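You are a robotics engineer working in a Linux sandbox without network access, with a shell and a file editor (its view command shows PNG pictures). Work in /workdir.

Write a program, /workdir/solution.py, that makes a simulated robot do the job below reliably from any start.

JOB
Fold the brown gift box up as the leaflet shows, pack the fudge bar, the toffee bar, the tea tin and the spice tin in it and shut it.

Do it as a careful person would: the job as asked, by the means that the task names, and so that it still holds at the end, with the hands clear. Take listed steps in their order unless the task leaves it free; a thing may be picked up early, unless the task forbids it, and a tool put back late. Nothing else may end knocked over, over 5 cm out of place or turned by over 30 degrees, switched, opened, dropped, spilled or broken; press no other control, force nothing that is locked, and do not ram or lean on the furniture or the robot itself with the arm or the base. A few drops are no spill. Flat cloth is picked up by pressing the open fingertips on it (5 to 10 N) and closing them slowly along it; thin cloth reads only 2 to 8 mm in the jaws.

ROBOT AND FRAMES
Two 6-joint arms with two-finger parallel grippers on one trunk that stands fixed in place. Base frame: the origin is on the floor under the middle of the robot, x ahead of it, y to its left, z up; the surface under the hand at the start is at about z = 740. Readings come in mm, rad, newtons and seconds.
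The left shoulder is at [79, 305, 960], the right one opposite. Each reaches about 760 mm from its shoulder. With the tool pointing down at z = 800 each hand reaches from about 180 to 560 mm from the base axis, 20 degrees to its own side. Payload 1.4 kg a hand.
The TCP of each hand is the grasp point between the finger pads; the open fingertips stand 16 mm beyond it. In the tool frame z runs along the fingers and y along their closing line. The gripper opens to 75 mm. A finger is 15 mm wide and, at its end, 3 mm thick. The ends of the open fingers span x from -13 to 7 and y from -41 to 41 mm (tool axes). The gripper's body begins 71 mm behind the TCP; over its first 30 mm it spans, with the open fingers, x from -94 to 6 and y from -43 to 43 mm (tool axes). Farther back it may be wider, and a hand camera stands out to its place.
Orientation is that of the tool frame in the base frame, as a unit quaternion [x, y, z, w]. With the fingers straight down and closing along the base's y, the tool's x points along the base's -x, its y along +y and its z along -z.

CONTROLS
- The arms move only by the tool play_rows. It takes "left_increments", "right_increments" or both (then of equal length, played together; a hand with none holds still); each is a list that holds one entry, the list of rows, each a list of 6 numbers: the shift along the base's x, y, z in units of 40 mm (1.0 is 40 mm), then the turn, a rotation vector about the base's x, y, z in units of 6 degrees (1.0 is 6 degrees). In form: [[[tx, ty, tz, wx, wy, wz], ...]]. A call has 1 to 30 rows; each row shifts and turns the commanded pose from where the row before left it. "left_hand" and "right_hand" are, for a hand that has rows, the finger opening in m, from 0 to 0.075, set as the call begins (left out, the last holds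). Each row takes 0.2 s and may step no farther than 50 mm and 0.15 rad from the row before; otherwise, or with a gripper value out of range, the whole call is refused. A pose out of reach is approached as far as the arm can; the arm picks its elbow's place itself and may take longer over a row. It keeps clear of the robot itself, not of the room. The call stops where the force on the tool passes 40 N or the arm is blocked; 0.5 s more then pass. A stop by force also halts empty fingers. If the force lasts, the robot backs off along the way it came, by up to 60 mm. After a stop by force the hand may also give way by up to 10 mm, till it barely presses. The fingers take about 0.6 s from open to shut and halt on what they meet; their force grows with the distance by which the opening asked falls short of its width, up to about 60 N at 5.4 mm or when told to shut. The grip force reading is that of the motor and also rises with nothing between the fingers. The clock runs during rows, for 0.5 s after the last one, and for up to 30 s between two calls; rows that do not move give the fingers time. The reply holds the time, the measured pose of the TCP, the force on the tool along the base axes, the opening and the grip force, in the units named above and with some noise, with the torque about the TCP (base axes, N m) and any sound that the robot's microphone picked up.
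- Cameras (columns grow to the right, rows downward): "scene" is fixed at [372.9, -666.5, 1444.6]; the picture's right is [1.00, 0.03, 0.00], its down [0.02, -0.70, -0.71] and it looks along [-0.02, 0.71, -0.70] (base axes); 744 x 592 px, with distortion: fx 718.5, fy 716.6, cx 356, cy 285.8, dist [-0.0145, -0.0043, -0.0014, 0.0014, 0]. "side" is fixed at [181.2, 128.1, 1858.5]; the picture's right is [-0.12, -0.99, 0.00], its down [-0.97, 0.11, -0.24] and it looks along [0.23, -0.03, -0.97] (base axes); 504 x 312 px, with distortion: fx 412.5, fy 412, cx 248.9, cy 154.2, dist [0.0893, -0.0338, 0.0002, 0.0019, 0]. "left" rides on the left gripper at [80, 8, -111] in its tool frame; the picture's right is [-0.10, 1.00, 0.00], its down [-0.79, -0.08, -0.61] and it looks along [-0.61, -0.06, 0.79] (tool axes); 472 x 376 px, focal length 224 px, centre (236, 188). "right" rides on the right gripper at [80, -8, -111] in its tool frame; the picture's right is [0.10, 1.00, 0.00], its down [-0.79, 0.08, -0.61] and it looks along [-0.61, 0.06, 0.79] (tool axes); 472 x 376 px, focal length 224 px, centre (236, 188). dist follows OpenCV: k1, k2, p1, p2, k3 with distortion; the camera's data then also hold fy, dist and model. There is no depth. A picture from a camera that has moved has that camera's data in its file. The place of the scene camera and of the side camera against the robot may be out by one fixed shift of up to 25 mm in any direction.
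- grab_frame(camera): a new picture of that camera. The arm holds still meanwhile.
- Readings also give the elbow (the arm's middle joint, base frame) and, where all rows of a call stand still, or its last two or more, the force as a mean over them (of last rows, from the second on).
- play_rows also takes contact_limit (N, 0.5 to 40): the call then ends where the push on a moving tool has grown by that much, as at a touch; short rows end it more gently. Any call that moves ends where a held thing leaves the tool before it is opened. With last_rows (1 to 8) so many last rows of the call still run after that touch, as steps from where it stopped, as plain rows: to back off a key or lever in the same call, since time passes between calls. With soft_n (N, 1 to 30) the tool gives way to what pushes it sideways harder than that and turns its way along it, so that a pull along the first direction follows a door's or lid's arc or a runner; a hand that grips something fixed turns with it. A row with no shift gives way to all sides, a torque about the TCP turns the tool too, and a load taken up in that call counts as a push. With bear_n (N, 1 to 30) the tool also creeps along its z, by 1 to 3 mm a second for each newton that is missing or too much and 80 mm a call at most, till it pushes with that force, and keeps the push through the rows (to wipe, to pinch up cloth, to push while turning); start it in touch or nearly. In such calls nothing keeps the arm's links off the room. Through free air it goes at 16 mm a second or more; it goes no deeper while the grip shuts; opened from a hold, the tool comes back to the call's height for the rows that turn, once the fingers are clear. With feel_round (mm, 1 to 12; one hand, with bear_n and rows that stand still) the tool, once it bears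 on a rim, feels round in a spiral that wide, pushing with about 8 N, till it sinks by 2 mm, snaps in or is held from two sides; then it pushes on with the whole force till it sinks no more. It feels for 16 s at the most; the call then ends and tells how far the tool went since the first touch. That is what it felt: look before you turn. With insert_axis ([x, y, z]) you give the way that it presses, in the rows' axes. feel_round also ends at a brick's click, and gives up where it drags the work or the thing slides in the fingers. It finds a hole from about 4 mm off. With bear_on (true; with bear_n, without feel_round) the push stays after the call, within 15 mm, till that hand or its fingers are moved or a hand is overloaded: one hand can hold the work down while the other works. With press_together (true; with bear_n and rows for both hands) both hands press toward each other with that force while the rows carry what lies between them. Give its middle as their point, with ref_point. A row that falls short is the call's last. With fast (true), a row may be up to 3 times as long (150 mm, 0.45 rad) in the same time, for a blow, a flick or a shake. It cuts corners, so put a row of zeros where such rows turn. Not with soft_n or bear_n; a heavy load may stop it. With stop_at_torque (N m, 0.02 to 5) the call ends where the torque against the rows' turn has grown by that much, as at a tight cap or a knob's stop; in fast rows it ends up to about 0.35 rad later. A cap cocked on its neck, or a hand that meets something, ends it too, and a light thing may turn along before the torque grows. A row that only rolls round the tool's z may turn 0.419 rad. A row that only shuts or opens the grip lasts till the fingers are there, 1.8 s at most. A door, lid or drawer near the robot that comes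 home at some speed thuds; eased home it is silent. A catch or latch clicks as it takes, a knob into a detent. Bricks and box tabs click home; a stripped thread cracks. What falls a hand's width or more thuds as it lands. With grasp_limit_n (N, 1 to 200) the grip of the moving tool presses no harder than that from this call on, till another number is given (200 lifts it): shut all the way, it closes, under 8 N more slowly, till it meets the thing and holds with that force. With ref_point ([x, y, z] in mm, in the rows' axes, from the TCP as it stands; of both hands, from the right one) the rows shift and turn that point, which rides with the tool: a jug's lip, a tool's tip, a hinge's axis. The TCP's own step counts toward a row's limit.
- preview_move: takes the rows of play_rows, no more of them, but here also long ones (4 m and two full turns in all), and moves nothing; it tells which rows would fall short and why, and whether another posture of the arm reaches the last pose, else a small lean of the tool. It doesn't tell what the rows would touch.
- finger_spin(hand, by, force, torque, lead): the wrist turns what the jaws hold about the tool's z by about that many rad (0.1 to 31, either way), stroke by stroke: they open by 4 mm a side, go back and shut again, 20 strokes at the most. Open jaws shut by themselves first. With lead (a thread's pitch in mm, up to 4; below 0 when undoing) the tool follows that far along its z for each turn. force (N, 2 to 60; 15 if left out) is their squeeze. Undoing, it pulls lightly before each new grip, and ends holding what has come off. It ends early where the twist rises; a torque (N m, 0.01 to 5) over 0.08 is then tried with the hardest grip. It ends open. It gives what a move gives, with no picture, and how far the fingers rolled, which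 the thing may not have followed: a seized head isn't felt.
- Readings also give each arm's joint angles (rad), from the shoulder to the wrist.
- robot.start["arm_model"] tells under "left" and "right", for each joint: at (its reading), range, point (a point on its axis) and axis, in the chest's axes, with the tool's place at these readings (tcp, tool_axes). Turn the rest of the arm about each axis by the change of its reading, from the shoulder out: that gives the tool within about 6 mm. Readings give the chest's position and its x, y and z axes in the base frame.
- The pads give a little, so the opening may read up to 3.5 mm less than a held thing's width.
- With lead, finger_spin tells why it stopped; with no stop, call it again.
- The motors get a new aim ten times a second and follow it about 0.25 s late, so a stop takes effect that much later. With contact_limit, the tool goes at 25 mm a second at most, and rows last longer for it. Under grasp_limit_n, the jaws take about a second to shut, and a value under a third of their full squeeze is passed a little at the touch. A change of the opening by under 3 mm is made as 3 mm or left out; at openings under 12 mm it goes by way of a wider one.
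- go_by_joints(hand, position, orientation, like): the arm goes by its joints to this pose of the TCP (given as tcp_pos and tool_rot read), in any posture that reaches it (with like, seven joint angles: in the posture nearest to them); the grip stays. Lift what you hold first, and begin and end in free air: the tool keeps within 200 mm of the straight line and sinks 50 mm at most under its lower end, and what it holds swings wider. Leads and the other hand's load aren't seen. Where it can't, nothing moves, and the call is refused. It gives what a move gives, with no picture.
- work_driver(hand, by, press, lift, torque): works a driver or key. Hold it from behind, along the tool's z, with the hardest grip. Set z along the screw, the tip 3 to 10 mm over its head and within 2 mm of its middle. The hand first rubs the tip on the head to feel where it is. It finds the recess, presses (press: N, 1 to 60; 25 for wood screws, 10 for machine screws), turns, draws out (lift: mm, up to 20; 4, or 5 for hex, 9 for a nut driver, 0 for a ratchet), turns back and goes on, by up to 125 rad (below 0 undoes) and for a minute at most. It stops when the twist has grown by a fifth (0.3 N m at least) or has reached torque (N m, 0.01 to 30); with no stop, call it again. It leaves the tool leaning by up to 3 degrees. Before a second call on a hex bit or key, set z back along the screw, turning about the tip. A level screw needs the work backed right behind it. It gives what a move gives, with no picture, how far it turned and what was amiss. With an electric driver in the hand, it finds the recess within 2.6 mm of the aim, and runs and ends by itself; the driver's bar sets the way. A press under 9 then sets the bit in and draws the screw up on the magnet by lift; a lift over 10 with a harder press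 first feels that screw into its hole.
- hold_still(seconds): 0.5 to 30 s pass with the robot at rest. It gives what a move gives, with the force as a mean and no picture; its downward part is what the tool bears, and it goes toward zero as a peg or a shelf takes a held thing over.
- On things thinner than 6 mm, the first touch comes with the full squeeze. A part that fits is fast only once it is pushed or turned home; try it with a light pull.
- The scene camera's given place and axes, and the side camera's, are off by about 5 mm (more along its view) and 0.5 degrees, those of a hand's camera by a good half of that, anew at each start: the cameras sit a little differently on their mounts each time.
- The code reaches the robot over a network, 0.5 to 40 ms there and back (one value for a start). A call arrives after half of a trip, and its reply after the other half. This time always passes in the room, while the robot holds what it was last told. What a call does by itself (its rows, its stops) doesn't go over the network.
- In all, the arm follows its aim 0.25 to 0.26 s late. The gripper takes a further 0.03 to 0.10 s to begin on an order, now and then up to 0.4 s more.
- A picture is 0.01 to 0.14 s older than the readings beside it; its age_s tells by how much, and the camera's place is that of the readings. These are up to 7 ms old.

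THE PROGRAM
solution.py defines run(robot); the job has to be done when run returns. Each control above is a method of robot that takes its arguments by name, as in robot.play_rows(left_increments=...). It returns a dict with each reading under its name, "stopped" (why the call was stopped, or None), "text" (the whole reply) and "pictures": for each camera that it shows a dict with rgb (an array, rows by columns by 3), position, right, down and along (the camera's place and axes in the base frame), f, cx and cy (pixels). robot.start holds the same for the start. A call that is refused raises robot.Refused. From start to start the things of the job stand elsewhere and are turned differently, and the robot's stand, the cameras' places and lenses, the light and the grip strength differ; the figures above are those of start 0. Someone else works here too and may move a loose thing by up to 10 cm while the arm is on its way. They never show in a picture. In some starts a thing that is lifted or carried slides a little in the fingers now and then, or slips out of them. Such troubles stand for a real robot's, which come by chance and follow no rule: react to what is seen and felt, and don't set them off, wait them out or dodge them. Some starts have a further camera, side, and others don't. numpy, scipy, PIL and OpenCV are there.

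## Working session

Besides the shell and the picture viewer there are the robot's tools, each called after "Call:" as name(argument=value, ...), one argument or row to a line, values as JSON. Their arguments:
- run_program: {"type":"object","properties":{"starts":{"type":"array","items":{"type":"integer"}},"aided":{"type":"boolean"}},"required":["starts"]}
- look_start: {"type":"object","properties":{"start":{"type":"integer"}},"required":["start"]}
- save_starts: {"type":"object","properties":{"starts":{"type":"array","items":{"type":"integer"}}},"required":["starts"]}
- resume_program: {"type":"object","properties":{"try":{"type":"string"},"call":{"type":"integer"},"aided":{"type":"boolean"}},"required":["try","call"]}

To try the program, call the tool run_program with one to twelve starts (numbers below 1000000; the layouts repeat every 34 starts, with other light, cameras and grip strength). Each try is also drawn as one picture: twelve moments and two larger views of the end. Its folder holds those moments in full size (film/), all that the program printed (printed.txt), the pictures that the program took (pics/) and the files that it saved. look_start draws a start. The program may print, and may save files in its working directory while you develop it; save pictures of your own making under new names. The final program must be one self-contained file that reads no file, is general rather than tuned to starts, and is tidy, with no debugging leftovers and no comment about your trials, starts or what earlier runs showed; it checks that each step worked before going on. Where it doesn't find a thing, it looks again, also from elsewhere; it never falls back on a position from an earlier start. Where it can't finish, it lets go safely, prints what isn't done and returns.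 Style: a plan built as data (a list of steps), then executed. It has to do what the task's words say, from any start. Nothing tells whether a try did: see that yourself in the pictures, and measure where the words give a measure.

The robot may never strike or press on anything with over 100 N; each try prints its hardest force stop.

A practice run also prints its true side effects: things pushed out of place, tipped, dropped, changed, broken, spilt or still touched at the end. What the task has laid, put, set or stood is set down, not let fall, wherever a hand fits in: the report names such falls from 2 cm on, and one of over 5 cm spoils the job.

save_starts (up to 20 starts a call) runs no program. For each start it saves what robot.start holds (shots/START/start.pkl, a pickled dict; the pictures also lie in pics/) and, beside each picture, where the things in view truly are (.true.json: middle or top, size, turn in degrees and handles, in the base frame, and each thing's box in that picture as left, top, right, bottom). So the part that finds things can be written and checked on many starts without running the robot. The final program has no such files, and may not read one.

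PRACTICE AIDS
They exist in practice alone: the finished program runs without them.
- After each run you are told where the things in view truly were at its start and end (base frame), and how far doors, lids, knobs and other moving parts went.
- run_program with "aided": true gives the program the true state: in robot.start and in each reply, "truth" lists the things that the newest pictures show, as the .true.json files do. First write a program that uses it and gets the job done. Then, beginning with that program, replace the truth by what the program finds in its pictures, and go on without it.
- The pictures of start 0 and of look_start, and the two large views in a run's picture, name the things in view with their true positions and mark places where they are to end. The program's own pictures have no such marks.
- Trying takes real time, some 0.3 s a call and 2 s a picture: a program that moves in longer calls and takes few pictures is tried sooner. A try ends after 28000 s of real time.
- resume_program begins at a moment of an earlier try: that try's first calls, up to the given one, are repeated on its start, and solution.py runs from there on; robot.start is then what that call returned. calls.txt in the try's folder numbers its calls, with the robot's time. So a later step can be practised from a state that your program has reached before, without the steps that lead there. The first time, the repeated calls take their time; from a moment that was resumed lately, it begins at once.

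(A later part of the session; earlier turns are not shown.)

```bash
cd /workdir; ls; ls src tools; wc -l src/* tools/*.py
```

```text
core.py
pics
runs
shots
solution.py
src
start0
tmp
tools
src:
a_base.py
d_fold.py
e_job.py

tools:
__pycache__
build.sh
cal1.py
cal2.py
cal3.py
calrun.py
col1.py
col2.py
col3.py
common.py
dev.py
dry.py
kp.py
lay.py
lib0.py
lib1.py
mont.py
o.sh
reach.py
v.py
vis0.py
  282 src/a_base.py
  142 src/d_fold.py
    9 src/e_job.py
   18 tools/cal1.py
   26 tools/cal2.py
   17 tools/cal3.py
   31 tools/calrun.py
   50 tools/col1.py
   22 tools/col2.py
   11 tools/col3.py
   23 tools/common.py
   63 tools/dev.py
   40 tools/dry.py
   11 tools/kp.py
    9 tools/lay.py
   91 tools/lib0.py
  106 tools/lib1.py
   15 tools/mont.py
   15 tools/reach.py
   16 tools/v.py
   73 tools/vis0.py
 1070 total
```

```bash
cd /workdir; cat src/a_base.py
```

```text
"""Folds the gift box, packs the four sweets into it and shuts it. Lengths are in mm, angles in degrees."""
from collections import namedtuple
from itertools import product

import cv2
import numpy as np
from scipy.ndimage import map_coordinates
from scipy.optimize import least_squares
from scipy.spatial.transform import Rotation

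TABLE = 740.0
CARD = 2.7
UP = np.array([0.0, 0.0, 1.0])


class Trouble(Exception):
    """A step did not go as planned."""


# ---------------------------------------------------------------- geometry

def sin(angle):
    return np.sin(np.radians(angle))


def cos(angle):
    return np.cos(np.radians(angle))


def norm(vector):
    return np.linalg.norm(vector, axis=-1)


def unit(vector):
    vector = np.asarray(vector, float)
    return vector / (norm(vector)[..., None] + 1e-12)


def heading(vector):
    return np.degrees(np.arctan2(vector[1], vector[0]))


def turn(axis, angle):
    return Rotation.from_rotvec(unit(axis) * np.radians(angle)).as_matrix()


def frame(rotation=np.eye(3), origin=(0, 0, 0)):
    matrix = np.eye(4)
    matrix[:3, :3], matrix[:3, 3] = rotation, origin
    return matrix


def on_table(x, y, yaw):
    return frame(turn(UP, yaw), (x, y, TABLE))


def twist(values):
    return frame(Rotation.from_rotvec(np.radians(values[3:])).as_matrix(), values[:3])


def inverse(matrix):
    return frame(matrix[:3, :3].T, -matrix[:3, :3].T @ matrix[:3, 3])


def place(matrix, points):
    return np.asarray(points, float) @ matrix[:3, :3].T + matrix[:3, 3]


def gap(first, second):
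    """The shift and the rotation vector (rad) that lead from one pose to another."""
    return second[:3, 3] - first[:3, 3], Rotation.from_matrix(second[:3, :3] @ first[:3, :3].T).as_rotvec()


def between(first, second, share):
    shift, spin = gap(first, second)
    return frame(Rotation.from_rotvec(spin * share).as_matrix() @ first[:3, :3], first[:3, 3] + shift * share)


# ---------------------------------------------------------------- arms

TIP = np.array([-1.0, 0.0, 16.0])
JOINTS = [0, 1, 3, 4, 5, 6]
STIFFNESS = np.array([80.0, 85.0, 85.0, 15.0, 11.0, 11.0]) * 1000      # N mm / rad
FRICTION_LAG = np.radians([0.25, 0.75, 0.55, 0.5, 0.5, 0.4])
SAG = np.radians([0, 0.06, 0.09, 0.6, 0.4, 0]) / 1000                   # rad / N mm
LINK_WEIGHTS = 9.81 * np.array([1.2, 1.0, 0.45, 0.4, 0.7])

Way = namedtuple('Way', 'pose wrench', defaults=[np.zeros(6)])


def way(site, point, tilt=0, lean=0, shift=0, force=(0, 0, 0), force_shift=0):
    """A pose of the fingertips, and the force they are to give, in a site's axes.

    The jaws close along the site's x and the camera stands toward its y. A tilt points the fingers toward x,
    a lean brings the wrist toward y. The middle of the jaws lies by shift beside the point, the force by force_shift.
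    """
    axes = site[:3, :3]
    z = axes @ (cos(lean) * sin(tilt), -sin(lean), -cos(lean) * cos(tilt))
    x = axes @ (sin(lean) * sin(tilt), cos(lean), -sin(lean) * cos(tilt))
    across = axes @ (cos(tilt), 0, sin(tilt))
    rotation = np.stack([x, np.cross(z, x), z], 1)
    push = axes @ np.asarray(force, float)
    lever = rotation @ TIP + across * (force_shift - shift)
    return Way(frame(rotation, place(site, point) + across * shift - rotation @ TIP), np.r_[push, np.cross(lever, push)])


class Arm:
    """One soft arm: its kinematics, the error of its readings, and the commands that give a pose and a force."""

    def __init__(self, name, start):
        model, chest = start['arm_model'][name], np.array(start['chest position'])
        self.name, self.side = name, 1 if name == 'left' else -1
        self.zero = np.array(model['at'])[JOINTS]
        self.limits = np.array(model['range'])[JOINTS].T
        self.points = np.array(model['point'])[JOINTS] + chest
        self.axes = unit(np.array(model['axis'])[JOINTS])
        self.tool = frame(Rotation.from_matrix(np.array(model['tool_axes']).T).as_matrix(), model['tcp'] + chest)
        self.base = np.array([*self.points[0, :2], TABLE])
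        self.offsets, self.shift, self.bias = np.zeros(6), np.zeros(3), np.zeros(6)
        self.mount = np.eye(4)
        self.take(start)
        self.restart()

    def chain(self, joints):
        matrix, axes, points = np.eye(4), [], []
        turns = Rotation.from_rotvec(self.axes * (joints - self.zero)[:, None]).as_matrix()
        for axis, point, rotation in zip(self.axes, self.points, turns):
            axes.append(matrix[:3, :3] @ axis)
            points.append(place(matrix, point))
            matrix = matrix @ frame(rotation, point - rotation @ point)
        return matrix @ self.tool, np.array(axes), np.array(points)

    def jacobian(self, joints):
        pose, axes, points = self.chain(joints)
        return pose, np.vstack([np.cross(axes, pose[:3, 3] - points).T, axes.T])

    def solve(self, pose, joints=None):
        """The joint angles that give a pose, or None."""
        if joints is None:
            joints = np.array([-np.radians(heading(pose[:3, 3] - self.base)), 0.6, 1.4, 0.8, 1.57, 0.0])
        weights = np.array([1, 1, 1, 200, 200, 200.0])
        for _ in range(30):
            reached, jacobian = self.jacobian(joints)
            error = np.concatenate(gap(reached, pose)) * weights
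            if norm(error) < 0.02:
                break
            jacobian = jacobian * weights[:, None]
            step = np.linalg.solve(jacobian.T @ jacobian + 20 * np.eye(6), jacobian.T @ error)
            joints = np.clip(joints + step * min(1, 0.4 / abs(step).max()), *self.limits)
        return joints if norm(error) < 0.5 else None

    def flex(self, joints):
        """How far the links stand off their motors."""
        pose, axes, points = self.chain(joints)
        centres = np.array([*(points[1:4] + points[2:5]) / 2, points[5], place(pose, (-35, 0, -85))])
        levers = [LINK_WEIGHTS[max(j - 1, 0):] @ (centres[max(j - 1, 0):] - points[j]) for j in range(6)]
        return self.offsets - SAG * np.cross(axes, levers)[:, 2]

    def true_pose(self, joints):
        return frame(origin=self.shift) @ self.chain(joints + self.flex(joints))[0]

    def take(self, reply):
        self.read = frame(Rotation.from_quat(reply[self.name + '_tool_rot']).as_matrix(), reply[self.name + '_tcp_pos'])
        joints = np.array(reply[self.name + '_joint angles'])[JOINTS]
        exact = self.solve(self.read, joints)
        self.joints = joints if exact is None else exact
        self.width = reply[self.name + '_width']
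        self.pose = self.true_pose(self.joints)

    def restart(self):
        """Plans on from where the arm stands."""
        self.pose = self.true_pose(self.joints)
        self.goal, self.command, self.aim, self.sense = Way(self.pose), self.read, self.joints, np.zeros(6)

    def trim(self):
        """In free air: makes up for what the arm falls short of its aim."""
        self.bias = np.clip(self.bias + self.aim - self.joints, -0.05, 0.05)

    def tip(self, site):
        return place(inverse(site) @ self.pose, TIP)

    def posture(self, goal, near=None):
        """The motor angles at a goal and how far beyond them they have to be sent; None if it is out of reach."""
        links = self.solve(frame(origin=-self.shift) @ goal.pose, near)
        if links is None:
            return None
        return links - self.flex(links), self.jacobian(links)[1].T @ goal.wrench / STIFFNESS

    def room(self, joints):
        """The least margin of a posture: degrees to a joint limit, or half the mm to the robot's chest."""
        body = [(x, y, z) for x in (-94, 6) for y in (-43, 43) for z in (-62, -95)]
        balls = np.array([(*p, 0) for p in body] + [(-44, 0, -130, 32), (-44, 0, -190, 35), (80, 8 * self.side, -111, 25)])
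        x, _, z = place(self.chain(joints)[0], balls[:, :3]).T
        chest = np.hypot(np.maximum(x - 150, 0), np.maximum(abs(z - 822) - 30, 0)) - balls[:, 3] - 15
        return min(np.degrees(np.minimum(joints - self.limits[0], self.limits[1] - joints)).min(), chest.min() / 2)

    def margin(self, goals):
        """The least margin along some goals; below zero if one is out of reach."""
        least, near = np.inf, None
        for goal in goals:
            posture = self.posture(goal, near)
            if posture is None:
                return -100
            near = posture[0]
            least = min(least, self.room(near), self.room(near + posture[1]))
        return least

    def advance(self, goal):
        """The row that takes the arm on to a goal close by."""
        posture = self.posture(goal, self.aim)
        if posture is None:
            raise Trouble(f'the {self.name} hand cannot reach')
        joints, load = posture
        self.sense = np.clip(self.sense + (joints - self.aim) / np.radians(0.15), -1, 1)
        sent = np.clip(joints + load + self.sense * FRICTION_LAG + self.bias, self.limits[0] + 0.02, self.limits[1] - 0.02)
        command = self.chain(sent)[0]
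        shift, spin = gap(self.command, command)
        self.goal, self.command, self.aim = goal, command, joints
        return np.r_[shift / 40, np.degrees(spin) / 6]


class Hands:
    """Plays paths on the robot."""

    def __init__(self, robot):
        self.robot, self.reply = robot, robot.start
        self.arms = [Arm(name, robot.start) for name in ('left', 'right')]

    def take(self, reply):
        self.reply = reply
        for arm in self.arms:
            arm.take(reply)

    def move(self, arm, goals=(), grip=None, step=20, swing=5, rest=0, **options):
        """Goes through the goals in straight lines, by at most step mm and swing degrees a row."""
        before, rows = (arm.goal, arm.command, arm.aim, arm.sense), []
        try:
            for goal in [goals] if isinstance(goals, Way) else goals:
                last = arm.goal
                shift, spin = gap(last.pose, goal.pose)
                change = goal.wrench - last.wrench
                count = int(np.ceil(max(norm(shift) / step, np.degrees(norm(spin)) / swing, norm(change[:3]) / 9, 0.1) - 0.02))
                for share in np.arange(1, count + 1) / count:
                    row = arm.advance(Way(between(last.pose, goal.pose, share), last.wrench + change * share))
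                    parts = int(max(norm(row[:3]) / 1.22, norm(row[3:]) / 1.4)) + 1
                    rows += [(row / parts).tolist()] * parts
        except Trouble:
            arm.goal, arm.command, arm.aim, arm.sense = before
            raise
        rows += [[0.0] * 6] * max(rest, not rows)
        if grip is not None:
            options[arm.name + '_hand'] = grip / 1000
        for first in range(0, len(rows), 30):
            self.take(self.robot.play_rows(**{arm.name + '_increments': [rows[first:first + 30]]}, **options))
            if self.reply['stopped'] or 'out of reach' in self.reply['text']:
                self.recover(arm)
                raise Trouble(f'the {arm.name} hand was held up')

    def recover(self, arm):
        """Makes the robot's commanded pose known again after a move that fell short."""
        here = arm.read
        try:
            self.take(self.robot.go_by_joints(hand=arm.name, position=here[:3, 3].tolist(),
                                              orientation=Rotation.from_matrix(here[:3, :3]).as_quat().tolist()))
        except self.robot.Refused:
            pass
        arm.restart()
        arm.command = here

    def travel(self, arm, goal, height=100, grip=None):
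        """Rises to a height over the table, swings over by the joints and comes down to a goal in free air."""
        ends = []
        for pose, near in ((arm.goal.pose, arm.aim), (goal.pose, None)):
            rise = max(0, TABLE + height - place(pose, TIP)[2])
            inward = unit((arm.base - pose[:3, 3]) * (1, 1, 0))
            postures = (arm.posture(Way(frame(origin=UP * rise + inward * back) @ pose), near) for back in range(0, 200, 15))
            ends.append(next((p[0] for p in postures if p and p[0][3] < arm.limits[1, 3] - 0.05), None))
        if any(end is None for end in ends):
            raise Trouble(f'the {arm.name} hand cannot reach')
        count = int(abs(ends[1] - ends[0]).max() / 0.35) + 2
        path = [Way(arm.true_pose(joints)) for joints in np.linspace(*ends, count)]
        self.move(arm, [*path, goal], grip=grip, step=38, swing=7.5)
```

```bash
cd /workdir; cat src/d_fold.py src/e_job.py; cat solution.py; cat tools/dev.py; cat tools/dry.py
```

```text
# ---------------------------------------------------------------- folding

def spring_back(angle):
    """The angle that a crease keeps after it has been folded so far."""
    return 0.585 * (angle - 12)


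class Folding:
    """The hand work on the card. The work's axes: x away from the robot, y from the front wall toward the lid."""

    def site(self, origin, out, along):
        """Axes on the table at a place of the blank."""
        axes = np.array([[*out, 0], [*along, 0], UP]).T
        return self.box @ np.diag([self.mirror, 1.0, 1, 1]) @ frame(axes, (*origin, 0))

    def stand(self, x):
        """The pose in which the blank lies across in front of the robot, with the middle of its floor at x."""
        return on_table(x, -self.mirror * 100, 90 - 90 * self.mirror)

    def park(self, arm, height=100):
        self.hands.travel(arm, way(on_table(330, arm.side * 320, 90 - 70 * arm.side), (0, 0, 190), lean=20), height, grip=75)

    def pry(self, arm, crease, width, rolls):
        """Raises the edge of a flat panel: one fingertip pins the card, the other bites the edge and rolls up."""
        move, foot = self.hands.move, width - 70

        def stance(roll, opening=75, press=0, share=0.0, height=CARD):
            return way(crease, (foot, 0, height), roll, 0, opening / 2, (0, 0, -press), opening * share)

        move(arm, stance(-2.5), step=4)
        for first, (roll, bite) in zip((-2.5, *[0] * len(rolls)), rolls):
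            share = 0.12 if first else 0.02
            move(arm, stance(first, 75, 24, share))
            move(arm, stance(first, 71, 24, share), grip=0, grasp_limit_n=bite, rest=2)
            for angle in range(8, roll + 1, 8):
                if arm.width > width:
                    move(arm, stance(angle, arm.width - 2, 24), swing=2.7)
            move(arm, stance(np.degrees(np.arcsin(crease[:3, 0] @ arm.goal.pose[:3, 2])), 75, 24), grip=75)
        move(arm, stance(0, 75, 0), swing=6)

    def pinch(self, arm, crease, width, lean):
        """Shuts the jaws on a raised panel, which stands it up between them; tells how far up they hold it."""
        low = 4 + 7 * sin(lean)
        self.hands.move(arm, [way(crease, (width - 30, 0, 12)), way(crease, (width / 2, 0, low + 5), lean=lean)], swing=6)
        arm.trim()
        self.hands.move(arm, way(crease, (width / 2, 0, low), lean=lean))
        self.hands.move(arm, [way(crease, (u * width, 0, low + z), lean=lean) for u, z in ((.5, 0), (.5, 0), (.4, 2), (.2, 6), (0, 12))],
                        grip=0, grasp_limit_n=200, rest=1)
        self.hands.move(arm, way(crease, (0, 0, arm.tip(crease)[2]), lean=lean, force=(0, 0, -4)))
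        if not 1 < arm.width < 5:
            raise Trouble('the panel is not between the fingers')
        return arm.tip(crease)[2]

    def fold_panel(self, hand, panel, origin, out, width, angle, lean, folded_at, left_at):
        """Folds a flat panel so far over that it stays about upright, and slides the blank to where it is needed next."""
        arm, along = self.arm(hand), (0, -1 if hand == 'front' else 1) if out[0] else (-1, 0)
        self.hands.travel(arm, way(self.site(origin, out, along), (width - 32, 0, 45)), grip=75)
        self.track(arm)
        crease = self.site(origin, out, along)
        self.hands.move(arm, way(crease, (width - 32, 0, 15)), step=12)
        arm.trim()
        self.pry(arm, crease, width, [(16, 12), (24, 10)])
        self.track(arm, panel)
        reach = self.pinch(arm, self.site(origin, out, along), width, lean)

        def bent(by, press=4):
            return way(self.site(origin, out, along), (reach * cos(by), 0, reach * sin(by) + (press == 0) * 2), by - 90, lean,
                       force=(0, 0, -press))

        self.box = self.stand(folded_at)
        self.hands.move(arm, bent(90, 0), step=15, swing=4)
        self.hands.move(arm, [bent(by) for by in np.linspace(90, angle, 6)], swing=6, rest=1)
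        path = [bent(by) for by in np.linspace(angle, 90, 4)]
        self.box = self.stand(left_at)
        self.hands.move(arm, [*path, bent(90, 0)], swing=7, step=15)
        self.hands.move(arm, grip=40, rest=2)
        self.angles[panel] = spring_back(angle)

    def hold_down(self, hand, y):
        """Pins the card to the table with shut fingers that lean away from the other hand."""
        arm = self.arm(hand)
        site = self.site((0, y), (0, 1 if hand == 'front' else -1), (-1, 0))
        self.hands.travel(arm, way(site, (0, 0, 25), 35), grip=0)
        arm.trim()
        self.hands.move(arm, [way(site, (0, 0, 4), 35), way(site, (0, 0, 4), 35, force=(0, 0, -14))], step=6)

    def let_up(self, hand):
        arm = self.arm(hand)
        self.hands.move(arm, [Way(arm.goal.pose), Way(frame(origin=UP * 20) @ arm.goal.pose)])

    def fold_ear(self, hand, side, end):
        """Sweeps an ear round its crease, well past square."""
        arm, lean = self.arm(hand), 38
        out = 84 + 22 * cos(self.angles[('near side', 'far side')[side > 0]])
        hinge = self.site((side * out, end * 75.8), (-side, 0), (0, end))

        def sweep(angle, push=0.0):
            normal = np.array([cos(angle), -sin(angle), 0])
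            return way(hinge, 38 * np.array([sin(angle), cos(angle), 0]) - normal * (5, 7, 0) + UP * 23, lean=lean, force=normal * push)

        self.hands.travel(arm, sweep(-25), height=80, grip=0)
        arm.trim()
        self.hands.move(arm, [sweep(angle, angle / 90) for angle in range(0, 141, 20)], step=14, rest=1)
        self.hands.move(arm, [sweep(angle) for angle in range(120, 39, -20)], step=14)

    def raise_front(self):
        arm, where = self.arm('front'), ((0, -136.8), (0, -1), (-1, 0))
        self.hands.travel(arm, way(self.site(*where), (16, 0, 45)), grip=75)
        self.track(arm)
        self.hands.move(arm, way(self.site(*where), (16, 0, 15)), step=12)
        arm.trim()
        self.pry(arm, self.site(*where), 48, [(16, 10), (32, 8)])
        self.track(arm, 'inner wall')
        reach = self.pinch(arm, self.site((0, -132), *where[1:]), 52, 0)
        self.track(arm)
        self.hold_down('lid', 50)
        crease = self.site((0, -79.1), *where[1:])
        path = [way(crease, (52 * cos(a) - reach * sin(a / 3), 0, 52 * sin(a) + reach * cos(a / 3)), a / 3,
                    force=(-a / 45 * sin(a), 0, 0)) for a in range(0, 91, 15)]
        self.hands.move(arm, path, step=8, rest=1)
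        self.hands.move(arm, path[:2:-1], step=14)
        self.hands.move(arm, grip=60, rest=2)

    def roll_front(self):
        arm, crease = self.arm('front'), self.site((0, -79.1), (0, -1), (-1, 0))

        def fork(u, z, tilt, force=(0, 0, 0)):
            return way(crease, (u, 0, z), tilt, shift=21, force=force)

        def over(angle):
            tilt, push = np.interp(angle, (150, 225), (-45, 0)), np.interp(angle, (150, 225), (2, 5))
            return fork(-5 + 34 * cos(angle), 57 + 34 * sin(angle), tilt, (-push * sin(angle), 0, push * cos(angle)))

        self.hands.travel(arm, fork(70, 72, -45), height=130, grip=42)
        arm.trim()
        self.hands.move(arm, fork(0, 78, -45, (-2, 0, 0)), step=12)
        for angle in range(150, 226, 15):
            self.hands.move(arm, over(angle), step=6, swing=4)
        self.hands.move(arm, way(crease, (-4, 0, 22)), grip=0, grasp_limit_n=30, step=5, rest=3)
        self.hands.move(arm, grip=40, rest=2)


class Job(Folding):
    def __init__(self, robot):
        self.robot, self.hands = robot, Hands(robot)
        self.angles = {}

    def arm(self, hand):
        return self.hands.arms[(hand == 'lid') != (self.mirror > 0)]
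import sys; sys.path.insert(0,'/workdir/tools')
from dev import *
def run(robot):
    j=Aided(robot)
    try:
        j.cal()
        for a in j.hands.arms:j.park(a)
        j.fold_panel('lid','near side',(-84,20),(-1,0),51.4,148,25,345,370);j.park(j.arm('lid'));checkpoint(j,'a')
        j.fold_panel('front','far side',(84,-20),(1,0),51.4,150,0,370,390);checkpoint(j,'b')
        j.hold_down('lid',150)
        for s in(1,-1):j.fold_ear('front',s,-1)
        j.hold_down('front',-160);j.let_up('lid')
        for s in(1,-1):j.fold_ear('lid',s,1)
        j.park(j.arm('lid'));j.let_up('front');checkpoint(j,'c')
        j.raise_front();checkpoint(j,'d');j.roll_front();j.let_up('lid');j.park(j.arm('front'));j.track(j.arm('front'));checkpoint(j,'e')
    finally:j.robot.save()
"""development harness round core.py"""
import sys,os,pickle;sys.path[:0]=['/workdir/tools','/workdir']
import numpy as np,core,lib1
from core import *
from common import PIV
DRY=sys.argv[0].endswith('dry.py')
def caller():
    f=sys._getframe();o=[]
    while f:
        if f.f_code.co_filename.endswith(('core.py','solution.py')) and f.f_code.co_name not in('move','run','execute'):o.append(f.f_code.co_name[:9]+(':%d'%f.f_lineno if not o else ''))
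        f=f.f_back
    return '<'.join(o[:2])
class Spy:
    def __init__(s,robot):
        s.r=robot;s.start=dict(robot.start);s.Refused=robot.Refused;s.truth={};s.log=[];s.n=0;s.note(robot.start);s.last=robot.start;s.job=None;s.prev={};s.tr=open('trace.txt','w',buffering=1)
        s.start.setdefault('arm_model',pickle.load(open('/workdir/shots/0/start.pkl','rb'))['arm_model'])
    def note(s,r):
        for t in r.get('truth',[]): s.truth[t['name'].replace('brown gift box ','')]=t
    def state(s):
        if 'brown gift box' not in s.truth:return ''
        b=s.truth['brown gift box'];D={'B':(*map(int,b['centre']),int(b['yaw']),b['tilt'])}
        D.update({''.join(w[0] for w in n.split()):round(t['now']) for n,t in sorted(s.truth.items()) if 'now' in t})
        ch={k:v for k,v in D.items() if np.abs(np.subtract(v,s.prev.get(k,0))).max()>1.5};s.prev.update(ch)
        return ' '.join(f'{k}:{v}'.replace(' ','') for k,v in ch.items())
    def play_rows(s,**k):
        r=s.r.play_rows(**k);s.n+=1;s.note(r);s.last=r;h='left' if 'left_increments' in k else 'right'
        a=[x for x in s.job.hands.arms if x.name==h][0];a.take(r);e=place(a.pose,TIP)-place(a.goal.pose,TIP)
        extra=[l[:150] for l in r['text'].split('\n') if not l.startswith(('left_','right_','chest','time_s','stops so')) and 'joints allow' not in l]
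        f=lambda v:','.join('%d'%round(x) for x in v)
        print(f"{s.n} t{r['time_s']:.0f} {caller()} {h[0]} e{f(e)} F{f(r[h+'_contact_force'])} w{r[h+'_width']:.0f}",s.state(),*extra,file=s.tr)
        return r
    def grab_frame(s,camera):
        r=s.r.grab_frame(camera=camera);s.n+=1;s.note(r)
        s.log.append(dict(tag='%d'%s.n,cam=camera,pic=r['pictures'][camera],last={k:v for k,v in s.last.items() if k not in('pictures','truth')},truth=dict(s.truth)));s.seen=r.get('truth',[]);return r
    def go_by_joints(s,**k):s.n+=1;s.last=s.r.go_by_joints(**k);return s.last
    def hold_still(s,**k):s.n+=1;s.last=s.r.hold_still(**k);s.note(s.last);return s.last
    def save(s):pickle.dump(dict(log=s.log),open('log.pkl','wb'))
    def box(s):
        class B:last=dict(truth=s.seen);truth=s.truth
        return lib1.tbox(B,740)
def checkpoint(job,tag):
    spy=job.robot;d={k:v for k,v in job.__dict__.items() if k not in('robot','hands')}
    pickle.dump((d,job.hands.arms,spy.n,spy.truth),open(f'ck_{tag}.pkl','wb'));print('== checkpoint',tag,'call',spy.n,file=spy.tr)
def restore(job,path):
    d,job.hands.arms,job.robot.n,job.robot.truth=pickle.load(open(path,'rb'));job.__dict__.update(d)
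    if DRY:
        for a in job.hands.arms:job.robot.r.set(a.name,a.command,a.aim)
class Aided(Job):
    def __init__(s,robot):
        spy=Spy(robot);super().__init__(spy);spy.job=s
    def cal(s):
        key='/workdir/tmp/cal_%d_%d.pkl'%tuple(np.round(np.array(s.robot.start['left_tcp_pos'][:2])*10))
        if os.path.exists(key):
          D=pickle.load(open(key,'rb'))
          for a in s.hands.arms:
            x=lib1.calib(lib1.Kin(s.robot.start['arm_model'][a.name],np.array(s.robot.start['chest position'])),a.name,[o for o in D if o[0]==a.name])
            a.offsets=np.radians(x[:6]);a.shift=x[12:15];a.restart()
        else: assert DRY
        s.robot.grab_frame('side');s.box=s.robot.box();s.mirror=1 if s.box[1,1]>0 else -1
    def track(s,arm,*panels):
        if DRY:return
        for c in(arm.name,'side','scene'):s.robot.grab_frame(c)
        s.box=s.robot.box()
"""dry run of solution.py with a kinematic fake robot: python dry.py start ; prints margins under thresholds"""
import sys,os;sys.path[:0]=['/workdir/tools','/workdir']
from lib1 import *
from common import load
import dev
class Fake:
    class Refused(Exception):pass
    def __init__(s,n):
        s.start,Tr=load(n);s.start['truth']=list(Tr.values());s.st={k:v for k,v in s.start.items() if k!='pictures'};s.st['text']='time_s';s.st['stopped']=None
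        s.k={h:Kin(s.start['arm_model'][h],np.array(s.start['chest position'])) for h in H};s.W={}
        s.c={h:T(Ro.from_quat(s.st[h+'_tool_rot']).as_matrix(),s.st[h+'_tcp_pos']) for h in H}
    def q(s,h):return np.array(s.st[h+'_joint angles'])[Kin.IDX]
    def set(s,h,c,q):
        s.c[h]=c;s.st[h+'_joint angles']=list(np.insert(q,2,0));s.st[h+'_tcp_pos']=list(c[:3,3]);s.st[h+'_tool_rot']=list(Ro.from_matrix(c[:3,:3]).as_quat())
    def warn(s,kind,v,lim,*a):
        k=(dev.caller(),kind)
        if v<lim and v<s.W.get(k,(1e9,))[0]:s.W[k]=(round(float(v)),*a)
    def play_rows(s,**kw):
        s.st=dict(s.st);h,o=H if 'left_increments' in kw else H[::-1];q=s.q(h);rows=kw[h+'_increments'][0]
        if h+'_hand' in kw:
            g=kw.get('grasp_limit_n');s.st[h+'_width']=kw[h+'_hand']*1000 or (0 if g is None else 66 if g<13 else 2.2 if g==200 else 9 if g>=30 else 46)
        tr={n:cKDTree(v) for n,v in parts(s.k[o],s.q(o),o,s.st[o+'_width']).items()}
        for i,r in enumerate(rows):
            assert np.linalg.norm(r[:3])<1.25 and np.linalg.norm(r[3:])<1.43
            s.c[h]=T(Ro.from_rotvec(np.radians(r[3:])*6).as_matrix()@s.c[h][:3,:3],s.c[h][:3,3]+np.array(r[:3])*40);q,e=s.k[h].ik(s.c[h],q)
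            m=np.degrees(np.minimum(q-s.k[h].rng[:,0],s.k[h].rng[:,1]-q));s.warn('joint',m.min()-e,4,h,'J%d'%(m.argmin()+1))
            if i%2 and i<len(rows)-1:continue
            pp=parts(s.k[h],q,h,s.st[h+'_width'])
            d=min((tr[n].query(v,distance_upper_bound=80)[0].min()-22*((m=='cam')+(n=='cam')),m,n) for m,v in pp.items() for n in tr);s.warn('arms',d[0],35,h,*d[1:])
            for n,v in pp.items():s.warn('chest',np.hypot(np.maximum(v[:,0]-150,0),np.maximum(abs(v[:,2]-822)-30,0)).min()-25*(n=='cam'),28,h,n)
        s.set(h,s.c[h],q);s.st['time_s']+=.2*len(rows)+.5
        return s.st
    def hold_still(s,seconds):return s.st
    def grab_frame(s,camera):return dict(pictures=s.start['pictures'],truth=s.start['truth'])
if __name__=='__main__':
    os.chdir('/workdir/tmp');import solution;F=Fake(int(sys.argv[1]))
    try:solution.run(F)
    finally:
        for k,v in F.W.items():print('WARN',*k,*v)
        print('time',round(F.st['time_s']))
```

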